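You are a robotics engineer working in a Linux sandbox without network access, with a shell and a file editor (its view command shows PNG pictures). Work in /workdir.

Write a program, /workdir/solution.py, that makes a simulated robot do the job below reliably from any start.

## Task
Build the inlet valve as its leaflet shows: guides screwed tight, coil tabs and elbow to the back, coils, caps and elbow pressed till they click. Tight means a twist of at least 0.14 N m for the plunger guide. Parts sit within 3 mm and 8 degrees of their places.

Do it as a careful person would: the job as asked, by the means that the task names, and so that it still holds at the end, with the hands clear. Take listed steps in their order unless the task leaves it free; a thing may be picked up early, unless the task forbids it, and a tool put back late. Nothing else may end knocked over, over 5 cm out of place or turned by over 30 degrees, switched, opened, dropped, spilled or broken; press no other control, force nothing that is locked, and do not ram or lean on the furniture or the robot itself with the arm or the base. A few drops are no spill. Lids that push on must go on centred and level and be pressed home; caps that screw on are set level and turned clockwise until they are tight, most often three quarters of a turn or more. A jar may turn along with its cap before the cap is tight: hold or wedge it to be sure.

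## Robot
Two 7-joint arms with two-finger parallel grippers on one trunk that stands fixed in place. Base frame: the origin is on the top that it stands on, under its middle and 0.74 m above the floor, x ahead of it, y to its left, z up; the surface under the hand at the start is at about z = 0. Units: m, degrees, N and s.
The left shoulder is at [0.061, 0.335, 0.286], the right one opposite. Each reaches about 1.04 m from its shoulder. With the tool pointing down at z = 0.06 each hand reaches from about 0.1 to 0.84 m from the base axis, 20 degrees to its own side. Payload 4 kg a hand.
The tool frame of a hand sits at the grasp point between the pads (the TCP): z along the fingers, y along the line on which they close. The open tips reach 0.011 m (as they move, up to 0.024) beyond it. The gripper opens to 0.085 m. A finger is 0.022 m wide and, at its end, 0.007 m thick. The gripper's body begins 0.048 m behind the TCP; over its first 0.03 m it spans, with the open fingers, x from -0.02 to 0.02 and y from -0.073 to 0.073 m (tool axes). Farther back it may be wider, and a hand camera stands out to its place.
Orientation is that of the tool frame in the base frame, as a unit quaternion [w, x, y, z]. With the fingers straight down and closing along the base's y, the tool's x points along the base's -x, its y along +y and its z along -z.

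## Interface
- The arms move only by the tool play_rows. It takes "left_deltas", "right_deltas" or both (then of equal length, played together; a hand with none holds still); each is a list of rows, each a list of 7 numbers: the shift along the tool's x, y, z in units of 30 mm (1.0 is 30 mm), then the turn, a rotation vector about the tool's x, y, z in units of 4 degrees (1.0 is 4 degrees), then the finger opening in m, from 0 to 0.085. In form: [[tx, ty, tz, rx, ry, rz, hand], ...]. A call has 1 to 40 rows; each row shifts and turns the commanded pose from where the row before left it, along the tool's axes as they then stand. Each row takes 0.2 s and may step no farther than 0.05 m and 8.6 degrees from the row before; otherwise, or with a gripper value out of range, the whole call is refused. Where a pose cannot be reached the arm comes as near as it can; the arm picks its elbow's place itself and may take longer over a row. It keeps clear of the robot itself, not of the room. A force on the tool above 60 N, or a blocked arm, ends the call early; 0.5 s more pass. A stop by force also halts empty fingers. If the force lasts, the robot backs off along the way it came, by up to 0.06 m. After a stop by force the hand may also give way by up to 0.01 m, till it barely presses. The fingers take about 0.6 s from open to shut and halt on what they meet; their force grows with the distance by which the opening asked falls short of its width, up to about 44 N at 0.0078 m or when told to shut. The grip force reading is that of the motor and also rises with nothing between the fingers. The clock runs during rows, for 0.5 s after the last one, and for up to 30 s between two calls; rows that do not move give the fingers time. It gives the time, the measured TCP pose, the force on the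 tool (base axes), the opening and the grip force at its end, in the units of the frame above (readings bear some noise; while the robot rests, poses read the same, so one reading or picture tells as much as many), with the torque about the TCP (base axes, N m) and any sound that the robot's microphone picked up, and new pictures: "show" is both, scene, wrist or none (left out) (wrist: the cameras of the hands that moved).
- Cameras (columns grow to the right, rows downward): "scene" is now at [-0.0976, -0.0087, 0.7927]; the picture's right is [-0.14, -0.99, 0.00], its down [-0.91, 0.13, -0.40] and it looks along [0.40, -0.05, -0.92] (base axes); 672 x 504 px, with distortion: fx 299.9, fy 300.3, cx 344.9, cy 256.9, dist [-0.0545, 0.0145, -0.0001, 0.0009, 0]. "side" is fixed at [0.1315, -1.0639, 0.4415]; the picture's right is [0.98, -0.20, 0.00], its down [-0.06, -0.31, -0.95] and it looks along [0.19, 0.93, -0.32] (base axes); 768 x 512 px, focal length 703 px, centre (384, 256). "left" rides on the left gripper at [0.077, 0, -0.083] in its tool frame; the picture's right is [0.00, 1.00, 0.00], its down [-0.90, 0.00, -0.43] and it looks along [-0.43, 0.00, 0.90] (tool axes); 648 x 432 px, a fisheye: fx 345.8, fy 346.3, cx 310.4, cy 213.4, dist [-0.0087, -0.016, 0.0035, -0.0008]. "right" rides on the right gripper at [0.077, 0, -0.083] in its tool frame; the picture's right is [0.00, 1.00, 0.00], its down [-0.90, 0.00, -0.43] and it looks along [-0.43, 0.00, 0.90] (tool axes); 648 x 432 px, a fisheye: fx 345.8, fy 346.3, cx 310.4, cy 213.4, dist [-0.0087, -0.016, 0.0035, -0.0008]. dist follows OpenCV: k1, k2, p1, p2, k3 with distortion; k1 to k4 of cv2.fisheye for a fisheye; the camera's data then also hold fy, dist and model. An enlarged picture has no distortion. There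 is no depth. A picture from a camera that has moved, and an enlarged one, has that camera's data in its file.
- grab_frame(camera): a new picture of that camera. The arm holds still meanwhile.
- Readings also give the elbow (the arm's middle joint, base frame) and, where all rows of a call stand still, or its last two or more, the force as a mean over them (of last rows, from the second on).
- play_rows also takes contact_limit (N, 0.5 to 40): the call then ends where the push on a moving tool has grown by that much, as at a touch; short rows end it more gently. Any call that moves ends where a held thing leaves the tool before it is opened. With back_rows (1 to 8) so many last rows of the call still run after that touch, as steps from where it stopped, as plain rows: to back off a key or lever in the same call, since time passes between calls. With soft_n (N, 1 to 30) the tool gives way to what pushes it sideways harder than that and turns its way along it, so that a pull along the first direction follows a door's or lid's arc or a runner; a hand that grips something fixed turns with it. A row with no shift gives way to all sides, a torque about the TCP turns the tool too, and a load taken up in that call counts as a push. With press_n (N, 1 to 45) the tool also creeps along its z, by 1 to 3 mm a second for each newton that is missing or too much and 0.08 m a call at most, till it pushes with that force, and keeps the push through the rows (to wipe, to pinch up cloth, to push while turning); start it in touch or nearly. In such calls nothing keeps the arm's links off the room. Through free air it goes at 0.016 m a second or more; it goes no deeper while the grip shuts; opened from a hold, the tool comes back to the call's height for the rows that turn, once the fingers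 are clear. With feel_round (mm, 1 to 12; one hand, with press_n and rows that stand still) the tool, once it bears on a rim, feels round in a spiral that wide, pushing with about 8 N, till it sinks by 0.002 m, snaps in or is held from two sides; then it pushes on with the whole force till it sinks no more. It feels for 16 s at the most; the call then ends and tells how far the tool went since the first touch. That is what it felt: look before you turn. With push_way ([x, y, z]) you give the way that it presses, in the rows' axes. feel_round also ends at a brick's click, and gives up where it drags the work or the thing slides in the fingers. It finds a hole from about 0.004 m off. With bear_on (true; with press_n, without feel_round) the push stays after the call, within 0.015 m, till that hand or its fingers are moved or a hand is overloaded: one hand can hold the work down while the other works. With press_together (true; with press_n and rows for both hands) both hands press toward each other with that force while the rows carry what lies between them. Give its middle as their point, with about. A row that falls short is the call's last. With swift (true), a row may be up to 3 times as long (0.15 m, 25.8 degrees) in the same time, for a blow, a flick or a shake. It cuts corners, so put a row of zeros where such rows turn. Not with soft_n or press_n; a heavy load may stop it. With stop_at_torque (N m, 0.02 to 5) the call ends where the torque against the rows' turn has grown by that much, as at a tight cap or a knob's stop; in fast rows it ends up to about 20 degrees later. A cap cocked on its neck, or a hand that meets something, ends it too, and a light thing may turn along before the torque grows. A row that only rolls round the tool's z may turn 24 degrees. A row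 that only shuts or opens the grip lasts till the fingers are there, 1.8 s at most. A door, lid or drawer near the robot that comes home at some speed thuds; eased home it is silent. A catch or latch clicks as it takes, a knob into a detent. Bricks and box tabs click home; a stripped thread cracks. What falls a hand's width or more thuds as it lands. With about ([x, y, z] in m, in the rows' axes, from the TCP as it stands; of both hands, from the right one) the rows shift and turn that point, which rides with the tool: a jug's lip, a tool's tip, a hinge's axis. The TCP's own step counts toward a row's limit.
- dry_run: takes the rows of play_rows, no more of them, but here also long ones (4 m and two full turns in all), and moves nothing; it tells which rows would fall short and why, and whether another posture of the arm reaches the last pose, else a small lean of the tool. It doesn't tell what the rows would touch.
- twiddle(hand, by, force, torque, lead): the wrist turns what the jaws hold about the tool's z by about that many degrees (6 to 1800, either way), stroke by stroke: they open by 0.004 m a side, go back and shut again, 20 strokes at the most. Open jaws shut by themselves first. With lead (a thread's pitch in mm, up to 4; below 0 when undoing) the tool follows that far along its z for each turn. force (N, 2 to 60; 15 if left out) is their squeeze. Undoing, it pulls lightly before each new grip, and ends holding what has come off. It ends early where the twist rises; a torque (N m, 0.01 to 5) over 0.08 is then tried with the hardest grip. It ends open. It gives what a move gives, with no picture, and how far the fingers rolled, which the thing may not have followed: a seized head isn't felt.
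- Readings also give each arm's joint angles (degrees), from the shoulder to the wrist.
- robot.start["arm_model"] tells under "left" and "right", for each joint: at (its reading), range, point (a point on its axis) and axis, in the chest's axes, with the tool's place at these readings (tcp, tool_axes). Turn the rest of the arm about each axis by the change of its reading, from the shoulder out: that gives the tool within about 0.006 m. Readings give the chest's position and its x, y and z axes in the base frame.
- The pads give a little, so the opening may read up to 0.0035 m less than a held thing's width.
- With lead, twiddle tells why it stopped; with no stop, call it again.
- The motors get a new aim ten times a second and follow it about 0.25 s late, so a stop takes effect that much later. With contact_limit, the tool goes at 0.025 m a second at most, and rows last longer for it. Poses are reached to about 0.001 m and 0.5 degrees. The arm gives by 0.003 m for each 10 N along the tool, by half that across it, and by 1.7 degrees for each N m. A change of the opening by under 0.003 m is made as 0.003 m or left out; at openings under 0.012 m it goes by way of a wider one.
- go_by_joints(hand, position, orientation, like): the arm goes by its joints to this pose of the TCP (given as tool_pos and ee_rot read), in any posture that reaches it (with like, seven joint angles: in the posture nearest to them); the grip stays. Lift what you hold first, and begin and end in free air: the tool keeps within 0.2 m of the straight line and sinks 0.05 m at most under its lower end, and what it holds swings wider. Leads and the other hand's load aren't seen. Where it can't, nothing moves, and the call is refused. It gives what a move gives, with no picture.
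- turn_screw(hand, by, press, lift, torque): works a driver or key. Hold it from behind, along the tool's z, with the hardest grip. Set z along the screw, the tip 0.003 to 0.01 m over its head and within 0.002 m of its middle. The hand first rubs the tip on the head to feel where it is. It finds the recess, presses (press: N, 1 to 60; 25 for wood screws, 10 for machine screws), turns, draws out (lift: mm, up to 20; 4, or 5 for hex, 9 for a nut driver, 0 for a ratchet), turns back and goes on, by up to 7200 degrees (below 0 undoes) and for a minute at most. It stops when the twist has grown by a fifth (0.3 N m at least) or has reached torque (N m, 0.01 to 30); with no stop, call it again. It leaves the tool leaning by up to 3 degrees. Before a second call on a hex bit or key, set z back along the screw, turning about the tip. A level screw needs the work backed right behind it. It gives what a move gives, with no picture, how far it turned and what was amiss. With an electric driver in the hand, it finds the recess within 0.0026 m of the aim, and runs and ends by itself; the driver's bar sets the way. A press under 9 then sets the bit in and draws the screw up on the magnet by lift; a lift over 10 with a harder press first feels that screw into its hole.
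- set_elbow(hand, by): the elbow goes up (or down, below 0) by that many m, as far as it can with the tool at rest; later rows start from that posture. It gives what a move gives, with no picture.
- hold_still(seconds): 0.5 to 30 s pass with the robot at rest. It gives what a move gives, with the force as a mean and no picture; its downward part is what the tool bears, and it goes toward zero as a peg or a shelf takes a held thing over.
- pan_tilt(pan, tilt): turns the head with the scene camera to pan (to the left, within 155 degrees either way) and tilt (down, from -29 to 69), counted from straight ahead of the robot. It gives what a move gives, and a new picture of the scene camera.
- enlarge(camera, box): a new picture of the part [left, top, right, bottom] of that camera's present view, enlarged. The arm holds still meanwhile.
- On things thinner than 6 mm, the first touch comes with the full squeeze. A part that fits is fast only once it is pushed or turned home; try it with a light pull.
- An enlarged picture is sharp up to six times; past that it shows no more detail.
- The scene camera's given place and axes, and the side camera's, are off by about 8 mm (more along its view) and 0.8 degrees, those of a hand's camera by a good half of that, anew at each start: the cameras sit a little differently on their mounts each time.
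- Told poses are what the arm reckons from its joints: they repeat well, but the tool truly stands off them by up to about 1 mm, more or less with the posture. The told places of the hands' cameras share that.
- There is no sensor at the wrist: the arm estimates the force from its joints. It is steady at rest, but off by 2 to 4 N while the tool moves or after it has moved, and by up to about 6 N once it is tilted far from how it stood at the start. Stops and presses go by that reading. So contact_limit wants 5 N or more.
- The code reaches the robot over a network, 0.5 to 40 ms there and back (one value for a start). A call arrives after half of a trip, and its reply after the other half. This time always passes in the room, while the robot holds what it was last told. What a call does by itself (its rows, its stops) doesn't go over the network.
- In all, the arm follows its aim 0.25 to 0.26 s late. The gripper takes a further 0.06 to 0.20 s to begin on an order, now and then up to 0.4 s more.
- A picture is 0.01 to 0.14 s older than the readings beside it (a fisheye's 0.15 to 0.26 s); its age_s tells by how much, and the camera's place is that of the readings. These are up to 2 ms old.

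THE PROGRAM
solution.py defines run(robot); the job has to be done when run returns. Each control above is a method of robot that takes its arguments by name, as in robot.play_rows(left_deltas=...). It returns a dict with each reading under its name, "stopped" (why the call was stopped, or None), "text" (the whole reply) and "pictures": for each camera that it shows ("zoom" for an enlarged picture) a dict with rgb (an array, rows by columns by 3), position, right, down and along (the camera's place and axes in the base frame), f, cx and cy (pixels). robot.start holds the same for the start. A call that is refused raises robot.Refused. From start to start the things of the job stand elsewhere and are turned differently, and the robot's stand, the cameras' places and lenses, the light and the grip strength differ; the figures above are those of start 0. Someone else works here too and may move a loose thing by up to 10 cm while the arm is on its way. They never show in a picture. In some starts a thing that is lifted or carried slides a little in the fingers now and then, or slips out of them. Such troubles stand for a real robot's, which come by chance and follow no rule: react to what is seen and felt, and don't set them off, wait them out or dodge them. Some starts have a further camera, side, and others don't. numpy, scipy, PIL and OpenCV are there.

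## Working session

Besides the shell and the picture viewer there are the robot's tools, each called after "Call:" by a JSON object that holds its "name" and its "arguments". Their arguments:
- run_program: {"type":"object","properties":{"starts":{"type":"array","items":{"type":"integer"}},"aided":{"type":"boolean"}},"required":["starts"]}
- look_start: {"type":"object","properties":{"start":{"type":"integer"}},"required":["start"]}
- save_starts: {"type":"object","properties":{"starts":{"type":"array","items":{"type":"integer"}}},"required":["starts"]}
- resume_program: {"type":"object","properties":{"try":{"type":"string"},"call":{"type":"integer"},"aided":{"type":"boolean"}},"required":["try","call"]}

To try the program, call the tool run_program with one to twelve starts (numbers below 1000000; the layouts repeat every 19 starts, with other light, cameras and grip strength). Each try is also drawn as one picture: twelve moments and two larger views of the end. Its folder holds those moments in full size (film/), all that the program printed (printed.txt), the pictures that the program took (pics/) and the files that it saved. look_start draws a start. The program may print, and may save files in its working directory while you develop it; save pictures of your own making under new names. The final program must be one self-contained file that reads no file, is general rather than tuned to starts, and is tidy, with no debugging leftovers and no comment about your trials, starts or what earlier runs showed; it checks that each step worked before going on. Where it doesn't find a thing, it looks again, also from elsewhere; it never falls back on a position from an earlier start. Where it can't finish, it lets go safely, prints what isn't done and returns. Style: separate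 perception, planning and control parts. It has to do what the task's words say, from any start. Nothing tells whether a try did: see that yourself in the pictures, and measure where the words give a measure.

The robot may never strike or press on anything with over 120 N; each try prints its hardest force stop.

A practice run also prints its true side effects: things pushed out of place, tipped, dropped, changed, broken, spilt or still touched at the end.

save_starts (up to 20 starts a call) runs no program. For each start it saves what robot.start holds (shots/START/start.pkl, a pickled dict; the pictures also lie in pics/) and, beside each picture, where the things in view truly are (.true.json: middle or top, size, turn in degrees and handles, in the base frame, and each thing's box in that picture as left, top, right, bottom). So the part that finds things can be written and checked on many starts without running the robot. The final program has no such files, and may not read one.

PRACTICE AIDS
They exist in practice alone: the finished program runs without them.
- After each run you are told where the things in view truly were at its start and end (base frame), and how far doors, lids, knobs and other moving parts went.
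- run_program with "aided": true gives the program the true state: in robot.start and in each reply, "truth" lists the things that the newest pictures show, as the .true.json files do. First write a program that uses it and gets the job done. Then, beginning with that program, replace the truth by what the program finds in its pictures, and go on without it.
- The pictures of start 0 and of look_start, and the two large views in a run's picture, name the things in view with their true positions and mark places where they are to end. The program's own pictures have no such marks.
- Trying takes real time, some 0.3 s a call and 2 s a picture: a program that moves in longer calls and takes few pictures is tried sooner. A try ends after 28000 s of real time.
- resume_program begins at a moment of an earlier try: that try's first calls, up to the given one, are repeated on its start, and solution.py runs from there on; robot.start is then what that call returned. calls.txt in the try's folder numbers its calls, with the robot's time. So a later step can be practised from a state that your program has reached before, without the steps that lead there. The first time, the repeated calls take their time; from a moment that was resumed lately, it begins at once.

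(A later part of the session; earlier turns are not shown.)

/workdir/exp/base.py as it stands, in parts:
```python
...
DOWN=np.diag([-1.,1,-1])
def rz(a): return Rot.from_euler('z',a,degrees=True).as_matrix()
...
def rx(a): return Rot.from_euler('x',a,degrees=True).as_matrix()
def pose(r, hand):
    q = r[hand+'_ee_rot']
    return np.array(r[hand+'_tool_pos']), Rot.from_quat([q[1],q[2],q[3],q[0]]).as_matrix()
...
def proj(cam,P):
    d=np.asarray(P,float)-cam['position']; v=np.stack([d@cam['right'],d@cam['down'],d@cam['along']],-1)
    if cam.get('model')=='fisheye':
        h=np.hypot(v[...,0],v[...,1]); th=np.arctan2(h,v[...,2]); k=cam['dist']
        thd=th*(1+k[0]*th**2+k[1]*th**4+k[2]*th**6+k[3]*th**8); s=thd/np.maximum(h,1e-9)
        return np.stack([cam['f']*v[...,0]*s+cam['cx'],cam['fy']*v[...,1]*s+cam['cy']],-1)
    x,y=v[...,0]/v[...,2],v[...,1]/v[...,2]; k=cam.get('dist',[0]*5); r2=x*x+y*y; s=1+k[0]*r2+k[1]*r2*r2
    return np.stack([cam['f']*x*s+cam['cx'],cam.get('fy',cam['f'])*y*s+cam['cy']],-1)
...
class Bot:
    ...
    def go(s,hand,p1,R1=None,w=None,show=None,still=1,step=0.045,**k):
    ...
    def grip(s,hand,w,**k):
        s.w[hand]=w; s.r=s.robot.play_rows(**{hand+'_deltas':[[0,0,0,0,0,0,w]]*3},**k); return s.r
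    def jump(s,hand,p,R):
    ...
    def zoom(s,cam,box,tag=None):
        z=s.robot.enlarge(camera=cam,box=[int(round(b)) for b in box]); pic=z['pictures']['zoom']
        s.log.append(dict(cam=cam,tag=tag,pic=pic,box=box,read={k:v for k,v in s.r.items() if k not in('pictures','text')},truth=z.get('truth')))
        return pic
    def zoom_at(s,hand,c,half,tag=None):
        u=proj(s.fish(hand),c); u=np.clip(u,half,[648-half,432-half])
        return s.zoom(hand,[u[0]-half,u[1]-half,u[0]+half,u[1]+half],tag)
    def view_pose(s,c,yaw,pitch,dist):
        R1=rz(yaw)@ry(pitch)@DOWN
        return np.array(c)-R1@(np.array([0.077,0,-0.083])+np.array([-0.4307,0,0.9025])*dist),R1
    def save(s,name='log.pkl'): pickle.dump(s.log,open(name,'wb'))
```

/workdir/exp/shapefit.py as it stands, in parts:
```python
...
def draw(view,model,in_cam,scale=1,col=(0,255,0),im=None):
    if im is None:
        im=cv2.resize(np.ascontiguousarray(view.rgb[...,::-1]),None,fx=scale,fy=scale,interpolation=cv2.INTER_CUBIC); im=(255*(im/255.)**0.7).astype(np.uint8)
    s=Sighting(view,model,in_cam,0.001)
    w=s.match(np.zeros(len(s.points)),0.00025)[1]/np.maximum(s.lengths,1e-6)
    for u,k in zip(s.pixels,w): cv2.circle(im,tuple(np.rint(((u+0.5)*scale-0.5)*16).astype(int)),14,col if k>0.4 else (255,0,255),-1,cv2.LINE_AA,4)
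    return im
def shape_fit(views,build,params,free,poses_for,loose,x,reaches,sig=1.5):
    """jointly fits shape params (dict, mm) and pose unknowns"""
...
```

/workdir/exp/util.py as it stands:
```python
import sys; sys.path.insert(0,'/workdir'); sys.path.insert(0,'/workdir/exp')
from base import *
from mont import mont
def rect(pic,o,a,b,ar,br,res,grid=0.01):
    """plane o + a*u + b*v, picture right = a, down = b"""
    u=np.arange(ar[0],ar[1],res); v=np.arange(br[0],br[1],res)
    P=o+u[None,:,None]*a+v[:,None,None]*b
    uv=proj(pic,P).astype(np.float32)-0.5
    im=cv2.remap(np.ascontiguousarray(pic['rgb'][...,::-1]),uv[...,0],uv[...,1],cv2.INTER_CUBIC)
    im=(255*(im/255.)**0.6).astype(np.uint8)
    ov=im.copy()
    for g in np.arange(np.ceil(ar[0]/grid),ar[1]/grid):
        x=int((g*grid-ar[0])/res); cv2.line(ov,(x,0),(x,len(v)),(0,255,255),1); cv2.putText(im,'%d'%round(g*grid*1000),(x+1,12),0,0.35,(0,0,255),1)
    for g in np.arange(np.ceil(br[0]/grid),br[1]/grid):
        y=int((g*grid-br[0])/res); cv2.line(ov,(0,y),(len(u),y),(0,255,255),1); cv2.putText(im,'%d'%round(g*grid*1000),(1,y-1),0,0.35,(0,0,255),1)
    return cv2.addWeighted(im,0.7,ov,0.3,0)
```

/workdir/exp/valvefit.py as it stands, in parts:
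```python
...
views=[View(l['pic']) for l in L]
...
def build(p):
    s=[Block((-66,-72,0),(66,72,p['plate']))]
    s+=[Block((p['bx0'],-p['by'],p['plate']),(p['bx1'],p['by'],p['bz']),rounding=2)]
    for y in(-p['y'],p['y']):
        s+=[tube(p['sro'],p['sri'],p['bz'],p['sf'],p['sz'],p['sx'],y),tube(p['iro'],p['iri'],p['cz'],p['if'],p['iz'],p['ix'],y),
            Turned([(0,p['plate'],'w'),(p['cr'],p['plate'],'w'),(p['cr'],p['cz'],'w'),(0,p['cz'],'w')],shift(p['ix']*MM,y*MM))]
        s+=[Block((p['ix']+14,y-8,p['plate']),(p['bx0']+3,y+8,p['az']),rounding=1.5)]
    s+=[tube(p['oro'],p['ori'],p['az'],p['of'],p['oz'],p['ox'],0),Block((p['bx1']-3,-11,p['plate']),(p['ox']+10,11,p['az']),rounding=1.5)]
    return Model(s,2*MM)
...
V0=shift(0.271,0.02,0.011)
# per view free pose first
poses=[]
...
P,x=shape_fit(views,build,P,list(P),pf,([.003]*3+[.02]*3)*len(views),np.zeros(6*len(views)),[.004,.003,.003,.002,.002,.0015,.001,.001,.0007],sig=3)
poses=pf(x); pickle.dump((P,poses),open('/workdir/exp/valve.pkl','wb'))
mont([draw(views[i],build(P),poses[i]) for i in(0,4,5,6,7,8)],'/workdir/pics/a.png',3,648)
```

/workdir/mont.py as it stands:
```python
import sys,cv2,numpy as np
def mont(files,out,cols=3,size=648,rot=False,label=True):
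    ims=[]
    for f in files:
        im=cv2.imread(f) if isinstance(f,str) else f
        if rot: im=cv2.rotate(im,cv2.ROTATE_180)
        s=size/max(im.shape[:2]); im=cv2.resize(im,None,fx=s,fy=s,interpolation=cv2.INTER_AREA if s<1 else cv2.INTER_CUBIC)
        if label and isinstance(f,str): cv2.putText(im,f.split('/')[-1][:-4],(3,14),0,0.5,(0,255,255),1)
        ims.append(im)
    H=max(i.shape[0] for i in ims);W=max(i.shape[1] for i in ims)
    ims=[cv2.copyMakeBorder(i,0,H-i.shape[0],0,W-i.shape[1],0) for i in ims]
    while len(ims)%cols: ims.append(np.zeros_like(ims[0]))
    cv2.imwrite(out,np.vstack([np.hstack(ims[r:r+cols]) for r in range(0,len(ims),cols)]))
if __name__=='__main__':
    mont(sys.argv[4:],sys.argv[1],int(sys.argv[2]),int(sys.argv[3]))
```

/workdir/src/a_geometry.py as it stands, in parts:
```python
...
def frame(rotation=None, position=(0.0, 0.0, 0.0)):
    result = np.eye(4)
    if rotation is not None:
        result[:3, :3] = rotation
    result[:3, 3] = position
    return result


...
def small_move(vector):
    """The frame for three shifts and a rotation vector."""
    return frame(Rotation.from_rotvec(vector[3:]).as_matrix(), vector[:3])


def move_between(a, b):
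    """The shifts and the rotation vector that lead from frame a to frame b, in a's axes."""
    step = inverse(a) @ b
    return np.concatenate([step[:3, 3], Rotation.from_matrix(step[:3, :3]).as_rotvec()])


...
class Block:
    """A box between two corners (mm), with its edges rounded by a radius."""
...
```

View /workdir/pics/a.png

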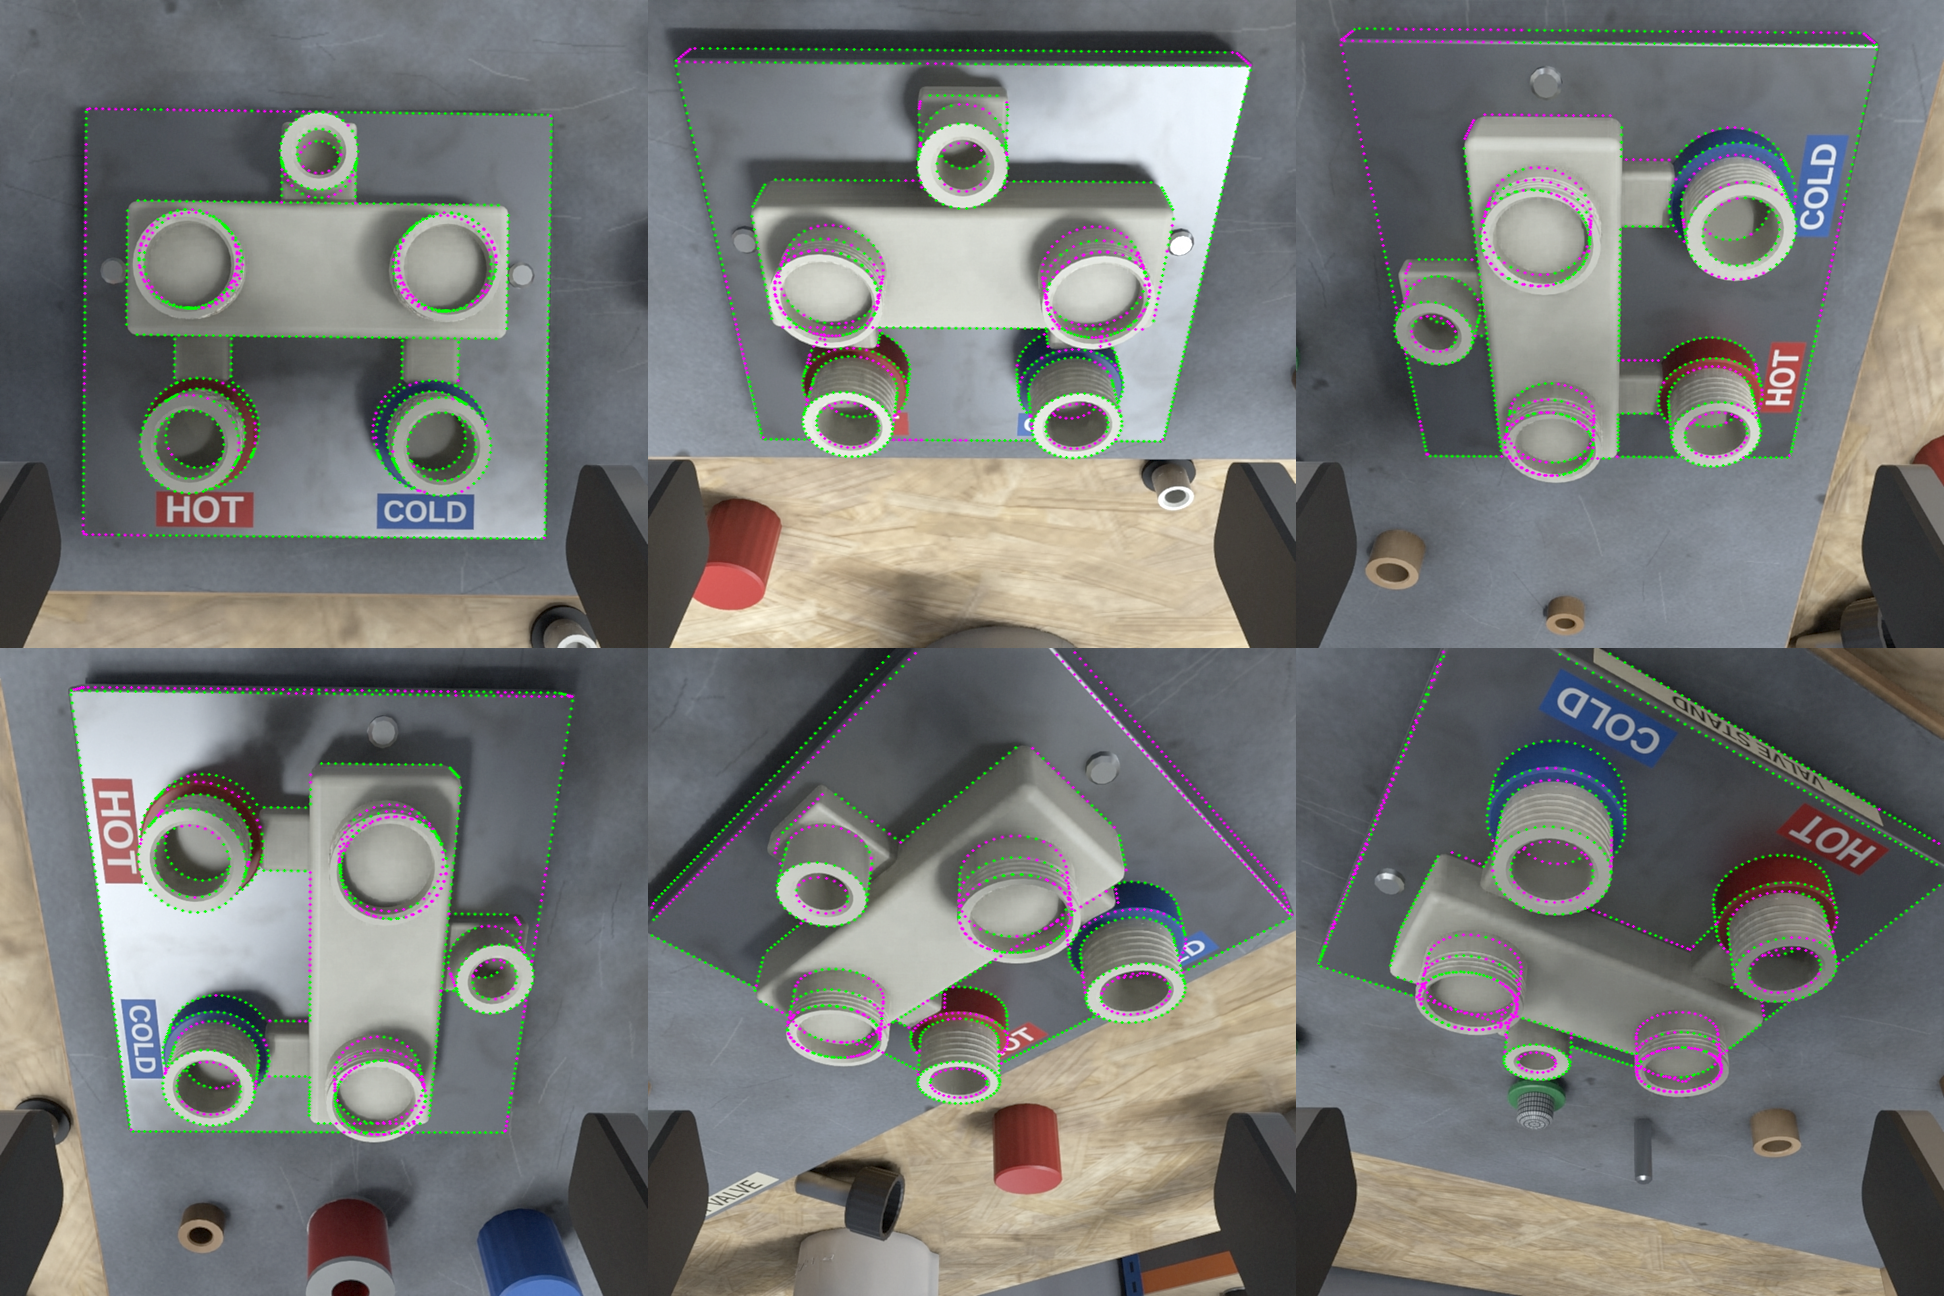

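```bash
cd /workdir/exp; cat > valvefit2.py <<'E'
src=open('valvefit.py').read().split('# per view')[0].replace("Block((-66,-72,0),(66,72,p['plate']))","Block((-66,-72,p['pb']),(66,72,p['plate']))").replace("p['ox']+10,11,p['az']","p['ox']+10,11,p['oaz']")
exec(src)
P,poses=pickle.load(open('valve.pkl','rb'))
P.update(sro=15,sri=12.6,sz=46.5,sf=39,pb=3,oaz=20)
pf=lambda x:[T@small_move(x[6*i:6*i+6]) for i,T in enumerate(poses)]
free=[k for k in P if k!='plate']
P,x=shape_fit(views,build,P,free,pf,([.003]*3+[.02]*3)*len(views),np.zeros(6*len(views)),[.0015,.0015,.0012,.001,.001,.0008,.0007,.0007,.0006,.0006],sig=3)
poses=pf(x); pickle.dump((P,poses),open('/workdir/exp/valve2.pkl','wb'))
mont([draw(views[i],build(P),poses[i]) for i in(4,7,8)],'/workdir/pics/a.png',3,648)
from scipy.optimize import least_squares
NOM=frame(np.array([[0,1,0],[-0.9025,0,-0.4307],[-0.4307,0,0.9025]]).T,(0.077,0,-0.083)); NOM[:3,:3]=Rotation.from_matrix(NOM[:3,:3]).as_matrix()
for mode in('cam','tool'):
    told=[v.told if mode=='cam' else frame(*pose(l['read'],'right')[::-1])@NOM for v,l in zip(views,L)]
    def res(x):
        V=V0@small_move(x[6:]); return np.concatenate([move_between(V,t@small_move(x[:6])@T)*[1000,1000,1000,100,100,100] for t,T in zip(told,poses)])
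    r=least_squares(res,np.zeros(12)); print(mode,r.x); print(r.fun.reshape(-1,6).round(2))
E
python3 valvefit2.py
```

```text
{'bx0': '-3.12(0.05)', 'bx1': '35.22(0.05)', 'by': '54.55(0.04)', 'bz': '31.22(0.11)', 'y': '34.48(0.02)', 'sro': '15.15(0.03)', 'sri': '13.19(0.03)', 'sf': '37.90(0.15)', 'sz': '45.96(0.08)', 'sx': '17.27(0.05)', 'iro': '13.43(0.02)', 'iri': '9.34(0.03)', 'iz': '39.62(0.07)', 'ix': '-32.57(0.04)', 'cr': '16.69(0.03)', 'cz': '22.68(0.10)', 'az': '22.13(0.18)', 'oro': '10.75(0.03)', 'ori': '6.16(0.06)', 'oz': '35.62(0.11)', 'ox': '48.55(0.05)', 'if': '25.89(0.20)', 'of': '21.91(0.39)', 'pb': '-0.32(0.17)', 'oaz': '22.43(0.73)'}
cam [ 0.0011 -0.0019  0.     -0.0054  0.0035 -0.0015  0.0016  0.0012  0.0016  0.0015  0.0017 -0.007 ]
[[-0.44 -0.08  0.25  0.26  0.32  0.09]
 [-0.38  0.17  0.18 -0.21  0.04 -0.07]
 [ 0.64  0.4   0.25 -0.16 -0.09 -0.07]
 [-0.52 -0.07 -0.94 -0.38  0.12 -0.07]
 [ 0.01 -0.15  0.14 -0.23 -0.27  0.03]
 [ 0.78  0.25  0.18  0.31 -0.16 -0.11]
 [ 0.04 -0.11 -0.2   0.1   0.06  0.03]
 [ 0.05  0.26 -0.14 -0.01  0.01  0.12]
 [-0.19 -0.67  0.26  0.33 -0.02  0.05]]
tool [ 0.0009 -0.0016 -0.0005 -0.0051  0.0039 -0.0022  0.0005  0.0004  0.0011  0.0007  0.0015 -0.006 ]
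[[-0.32 -0.18  0.33  0.23  0.25 -0.01]
 [-0.49  0.04  0.13 -0.21  0.07 -0.06]
 [ 0.68  0.23  0.21 -0.12 -0.08  0.09]
 [-0.33 -0.09 -0.87 -0.49  0.14 -0.07]
 [ 0.09  0.07  0.08 -0.23 -0.37 -0.09]
 [ 0.71  0.27 -0.01  0.42 -0.2  -0.05]
 [ 0.   -0.07 -0.09  0.02 -0.02 -0.08]
 [-0.05  0.39  0.07  0.11  0.14  0.17]
 [-0.29 -0.66  0.13  0.26  0.07  0.1 ]]
```

View /workdir/pics/a.png

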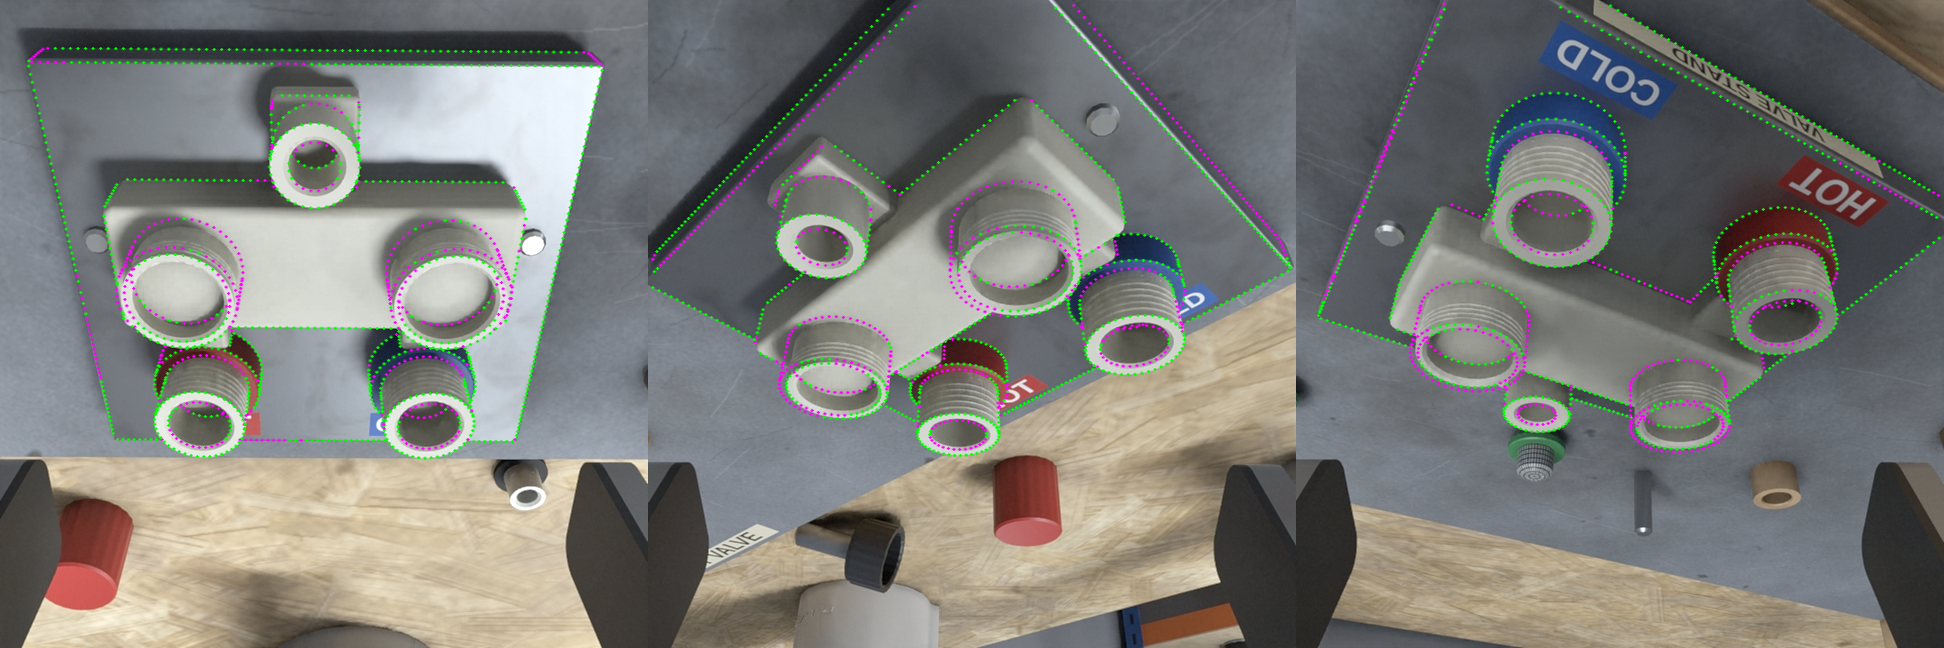

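```bash
cd /workdir; cat > exp/e5.py <<'E'
def run(robot):
    b=Bot(robot)
    T=robot.start['truth']; get=lambda n:sorted([t for t in T if t['name']==n],key=lambda t:t['centre'][1])
    b.jump('left',[0.4,0.4,0.26],rz(180)@DOWN)
    c=np.array(get('valve body')[0]['centre'])*[1,1,0]+[0,0,0.011]
    for yaw,pitch,d in ((180,25,0.17),(180,-15,0.16),(100,-15,0.16),(-90,-10,0.16)):
        p,R=b.view_pose(c+[0.005,0,0.04],yaw,pitch,d)
        if b.jump('right',p,R):
            b.zoom_at('right',c+[0,0,0.03],170,('valve',yaw,pitch))
            for o in([0.016,-0.034,0.04],[-0.032,-0.034,0.035],[0.048,0,0.03]): b.zoom_at('right',c+o,54,('socket',yaw,pitch))
    for name,yaw in(('outlet elbow',-90),('plunger guide',90)):
        c=np.array(get(name)[0]['centre'])
        for dy,pitch in((0,25),(0,-10),(80,-10),(-80,-10)):
            p,R=b.view_pose(c,(yaw+dy) if name[0]=='o' else 180+dy,pitch,0.19)
            if b.jump('right',p,R): b.zoom_at('right',c,70,(name,yaw+dy,pitch))
    b.jump('right',[0.35,-0.2,0.2],rz(180)@DOWN)
    S=np.array([0.33,-0.08,0.22])
    p,R=b.view_pose(S,-90,-64.5,0.2)
    b.jump('left',p,R)
    for name,w,depth,yaw in(('filter screen',0.015,0.007,180),('blue dust cap',0.033,0.012,180),('red coil',0.032,0.012,171+90),('valve diaphragm',0.014,0.008,180),('steel plunger',0.008,0.012,180)):
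        t=get(name)[0]; c=np.array(t['centre']); top=t['foot_top_z'][1]
        R=rz(yaw)@DOWN; g=np.array([c[0],c[1],top-depth+0.024])
        b.jump('right',g+[0,0,0.12],R); b.go('right',g+[0,0,0.05],R,w+0.025)
        b.zoom_at('right',c,70,('pre',name))
        b.go('right',g,R,contact_limit=15); b.grip('right',max(w-0.003,0.0)); print(name,b.r['right_width'],b.r['right_grasp_force'],b.r['right_ft_force'])
        b.go('right',g+[0,0,0.12],R)
        b.zoom('right',[230,190,390,350],('inhand',name))
        for Rs in (rz(270)@DOWN,rx(35)@rz(270)@DOWN,rx(-30)@rz(270)@DOWN):
            b.jump('right',S-Rs[:,2]*0.03,Rs); b.zoom_at('left',S,54,('held',name))
        b.jump('right',g+[0,0,0.12],R); b.go('right',g+[0,0,0.02],R); b.go('right',g,R,contact_limit=10); b.grip('right',w+0.02); b.go('right',g+[0,0,0.12],R)
        print(name,b.r['t'])
    b.save()
E
cat exp/base.py exp/e5.py > solution.py
python3 - <<'E'
import sys; sys.path.insert(0,'exp')
from util import *
L=pickle.load(open('runs/006_start3/log.pkl','rb'))
for l in [L[3],L[5]]+L[6:13]:
    p,R=pose(l['read'],'right'); w=l['read']['right_width']
    z=np.arange(0,0.045,0.0001); out=[]
    for s in(-1,1):
        uv=(proj(l['pic'],p+R[:,1]*(s*(w/2+0.004)+(-0.004 if l is not L[5] else 0.004))+z[:,None]*R[:,2])-0.5).astype(np.float32)
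        g=cv2.remap(l['pic']['rgb'].mean(2).astype(np.float32),uv[None],None,1)[0]
        d=np.convolve(g,[1,1,1,0,-1,-1,-1],'same'); d[:5]=0;d[-5:]=0; out.append(z[np.argmax(d)])
    print(w,np.array(out)*1000)
E
```

```text
0.0851 [26.6 26.2]
0.0367 [31.2 31.1]
0.0708 [26.3 26.2]
0.0557 [28.1 28.1]
0.0449 [30.2 30.2]
0.0363 [31.2 31.2]
0.0244 [32.2 32.3]
0.0136 [32.7 32.6]
0.0 [32.2 32.2]
```

Call:
{"name": "run_program", "arguments": {"starts": [3], "aided": true}}

```text
start 3: the program ran to its end; ended at 218 s after 137 calls; force stops 0; side effects: none; picture: runs/007_start3/film.png
truly, at the start (base frame, m): valve diaphragm middle [0.165, -0.065, 0.008], turned -124.0 degrees; steel plunger middle [0.264, -0.269, 0.026], turned -109.0 degrees; filter screen middle [0.387, 0.05, 0.021], turned -52.0 degrees; valve diaphragm middle [0.346, -0.249, 0.019], turned 145.0 degrees; steel plunger middle [0.394, 0.108, 0.026], turned 83.0 degrees; filter screen middle [0.403, -0.058, 0.021], turned -140.0 degrees; plunger guide middle [0.154, 0.23, 0.014], turned 50.0 degrees; red coil middle [0.282, -0.116, 0.027], turned 171.0 degrees; red dust cap middle [0.13, 0.117, 0.017], turned -56.0 degrees; plunger guide middle [0.114, -0.16, 0.014], turned -139.0 degrees; blue coil middle [0.293, 0.33, 0.027], turned -164.0 degrees; blue dust cap middle [0.352, -0.115, 0.028], turned -96.0 degrees; outlet elbow middle [0.367, 0.279, 0.02], turned -60.0 degrees; valve leaflet middle [0.611, -0.25, 0.133], turned -90.0 degrees; valve job board middle [0.341, 0.02, 0.017], turned -90.0 degrees; valve body middle [0.271, 0.02, 0.034], turned -90.0 degrees
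truly, at the end (base frame, m): valve diaphragm middle [0.165, -0.065, 0.008], turned -124.0 degrees; steel plunger middle [0.264, -0.269, 0.026], turned -109.0 degrees; filter screen middle [0.387, 0.05, 0.021], turned -52.0 degrees; valve diaphragm middle [0.345, -0.249, 0.019], turned 145.0 degrees; steel plunger middle [0.394, 0.108, 0.026], turned 83.0 degrees; filter screen middle [0.404, -0.058, 0.021], turned -141.0 degrees; plunger guide middle [0.154, 0.23, 0.014], turned 50.0 degrees; red coil middle [0.282, -0.117, 0.027], turned 171.0 degrees; red dust cap middle [0.13, 0.117, 0.017], turned -56.0 degrees; plunger guide middle [0.114, -0.16, 0.014], turned -139.0 degrees; blue coil middle [0.293, 0.33, 0.027], turned -164.0 degrees; blue dust cap middle [0.353, -0.115, 0.028], turned -97.0 degrees; outlet elbow middle [0.367, 0.279, 0.02], turned -61.0 degrees; valve body middle [0.271, 0.02, 0.034], turned -90.0 degrees; valve job board middle [0.341, 0.02, 0.017], turned -90.0 degrees; valve leaflet middle [0.611, -0.25, 0.133], turned -90.0 degrees
.065  0.246] [59. 31.  2. 85. 15. 90. 30.] it found no way there; nothing moved
refused right [ 0.33  -0.065  0.246] [60. 31.  4. 85. 14. 90. 31.] it found no way there; nothing moved
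refused right [ 0.33  -0.065  0.246] [60. 31.  5. 85. 14. 90. 31.] it found no way there; nothing moved
refused right [ 0.33  -0.065  0.246] [60. 31.  5. 85. 14. 90. 32.] it found no way there; nothing moved
NOJUMP right [ 0.33  -0.065  0.246]
filter screen 88.2
blue dust cap 0.0323 18.9 [-0.4, 1.5, -0.9]
refused right [ 0.33  -0.065  0.246] [59. 31.  2. 85. 15. 90. 30.] it found no way there; nothing moved
refused right [ 0.33  -0.065  0.246] [60. 31.  4. 85. 14. 90. 31.] it found no way there; nothing moved
refused right [ 0.33  -0.065  0.246] [60. 31.  5. 85. 14. 90. 31.] it found no way there; nothing moved
refused right [ 0.33  -0.065  0.246] [60. 31.  5. 85. 14. 90. 32.] it found no way there; nothing moved
NOJUMP right [ 0.33  -0.065  0.246]
blue dust cap 119.3
red coil 0.0317 19.8 [1.5, 0.8, 1.1]
refused right [ 0.33  -0.065  0.246] [59. 31.  2. 85. 15. 90. 30.] it found no way there; nothing moved
refused right [ 0.33  -0.065  0.246] [60. 31.  4. 85. 14. 90. 31.] it found no way there; nothing moved
refused right [ 0.33  -0.065  0.246] [60. 31.  5. 85. 14. 90. 31.] it found no way there; nothing moved
refused right [ 0.33  -0.065  0.246] [60. 31.  5. 85. 14. 90. 32.] it found no way there; nothing moved
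NOJUMP right [ 0.33  -0.065  0.246]
red coil 146.3
valve diaphragm 0.0132 16.3 [0.1, 2.2, -0.7]
refused right [ 0.33  -0.065  0.246] [59. 31.  2. 85. 15. 90. 30.] it found no way there; nothing moved
refused right [ 0.33  -0.065  0.246] [60. 31.  4. 85. 14. 90. 31.] it found no way there; nothing moved
refused right [ 0.33  -0.065  0.246] [60. 31.  5. 85. 14. 90. 31.] it found no way there; nothing moved
refused right [ 0.33  -0.065  0.246] [60. 31.  5. 85. 14. 90. 32.] it found no way there; nothing moved
NOJUMP right [ 0.33  -0.065  0.246]
valve diaphragm 177.0
steel plunger 0.0055 0.1 [-1.4, 2.3, 0.7]
refused right [ 0.33  -0.065  0.246] [59. 31.  2. 85. 15. 90. 30.] it found no way there; nothing moved
refused right [ 0.33  -0.065  0.246] [60. 31.  4. 85. 14. 90. 31.] it found no way there; nothing moved
refused right [ 0.33  -0.065  0.246] [60. 31.  5. 85. 14. 90. 31.] it found no way there; nothing moved
refused right [ 0.33  -0.065  0.246] [60. 31.  5. 85. 14. 90. 32.] it found no way there; nothing moved
NOJUMP right [ 0.33  -0.065  0.246]
steel plunger 217.9
```

```bash
cd /workdir; grep -v -e refused -e NOJUMP runs/007_start3/printed.txt; python3 - <<'E'
import sys; sys.path.insert(0,'exp')
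from util import *
L=pickle.load(open('runs/007_start3/log.pkl','rb'))
ims=[]
for n in ('filter screen','blue dust cap','red coil','valve diaphragm','steel plunger'):
    ls=[l for l in L if l['tag'][1]==n]
    ims+=[(255*(ls[i]['pic']['rgb'][...,::-1]/255.)**0.7).astype(np.uint8) for i in (0,1,2,3)]
mont(ims,'pics/a.png',4,400)
E
```

```text
filter screen 0.0152 19.7 [0.7, 2.3, 1.2]
filter screen 88.2
blue dust cap 0.0323 18.9 [-0.4, 1.5, -0.9]
blue dust cap 119.3
red coil 0.0317 19.8 [1.5, 0.8, 1.1]
red coil 146.3
valve diaphragm 0.0132 16.3 [0.1, 2.2, -0.7]
valve diaphragm 177.0
steel plunger 0.0055 0.1 [-1.4, 2.3, 0.7]
steel plunger 217.9
```

View /workdir/pics/a.png

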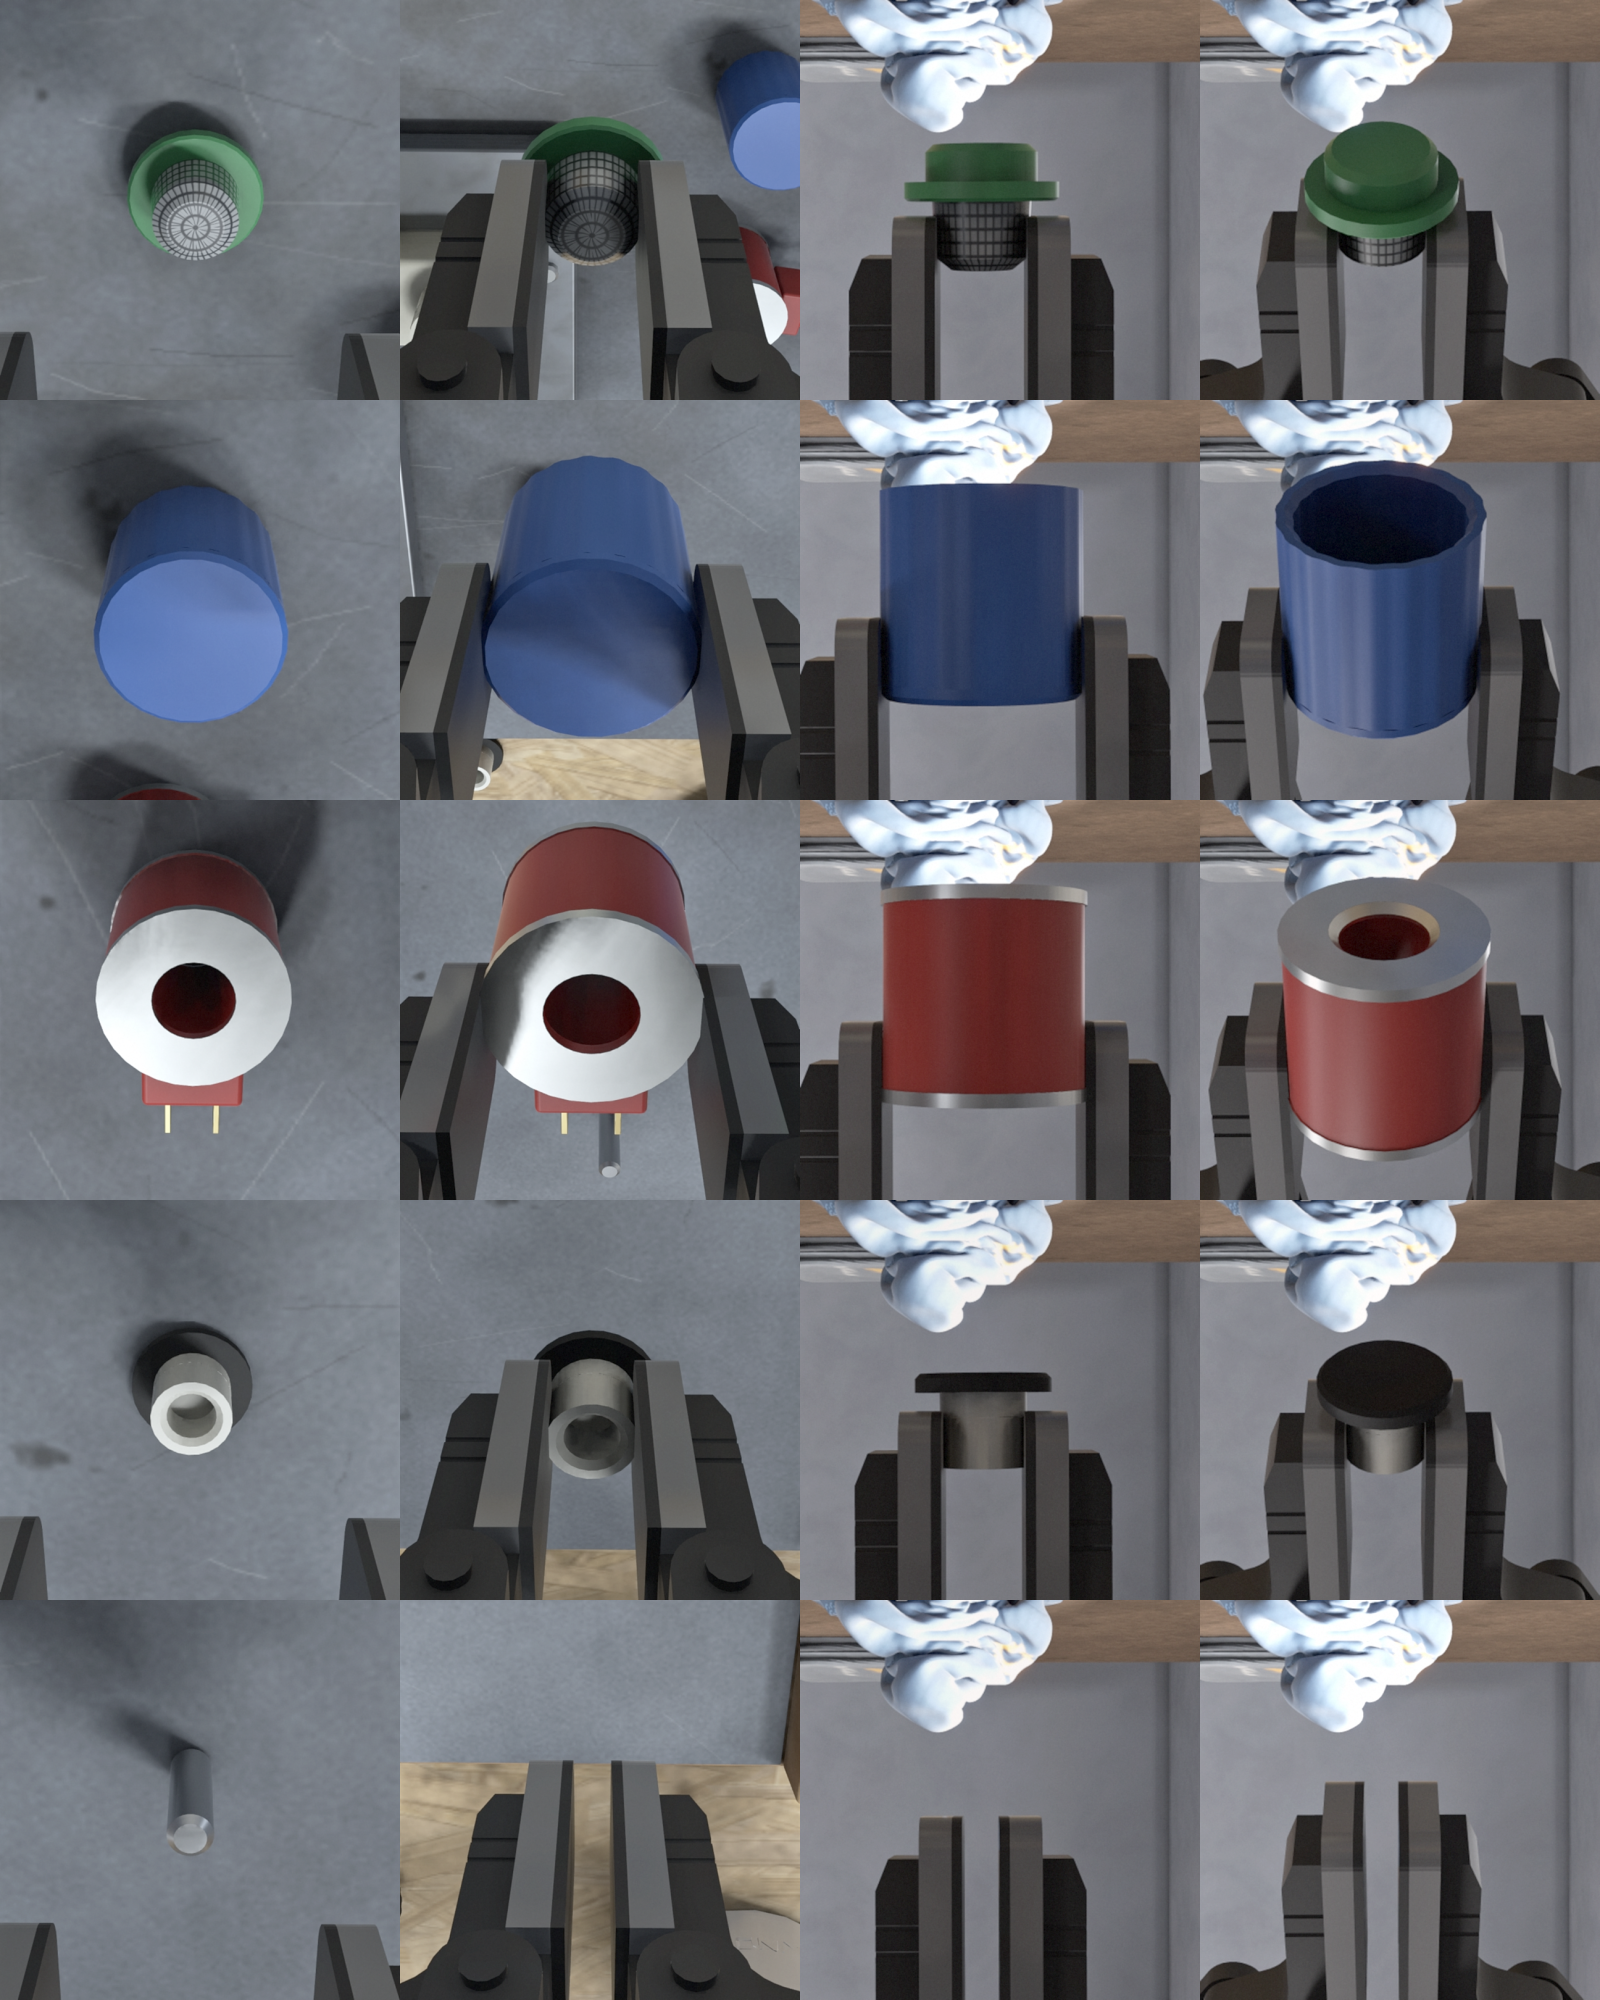

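```bash
cd /workdir; python3 - <<'E'
import sys; sys.path.insert(0,'exp')
from util import *
L=pickle.load(open('runs/007_start3/log.pkl','rb'))
g=lambda l:(255*(l['pic']['rgb'][...,::-1]/255.)**0.8).astype(np.uint8)
S=[l for l in L if l['tag'][0]=='socket']
ims=[g(l) for l in S[:6]]+[g(l) for l in L if l['tag'][0] in('outlet elbow','plunger guide')][1:7]
print([l['tag'] for l in L if l['tag'][0] in('outlet elbow','plunger guide')])
mont(ims,'pics/a.png',3,480)
E
```

```text
[('outlet elbow', -90, 25), ('outlet elbow', -10, -10), ('plunger guide', 170, -10)]
```

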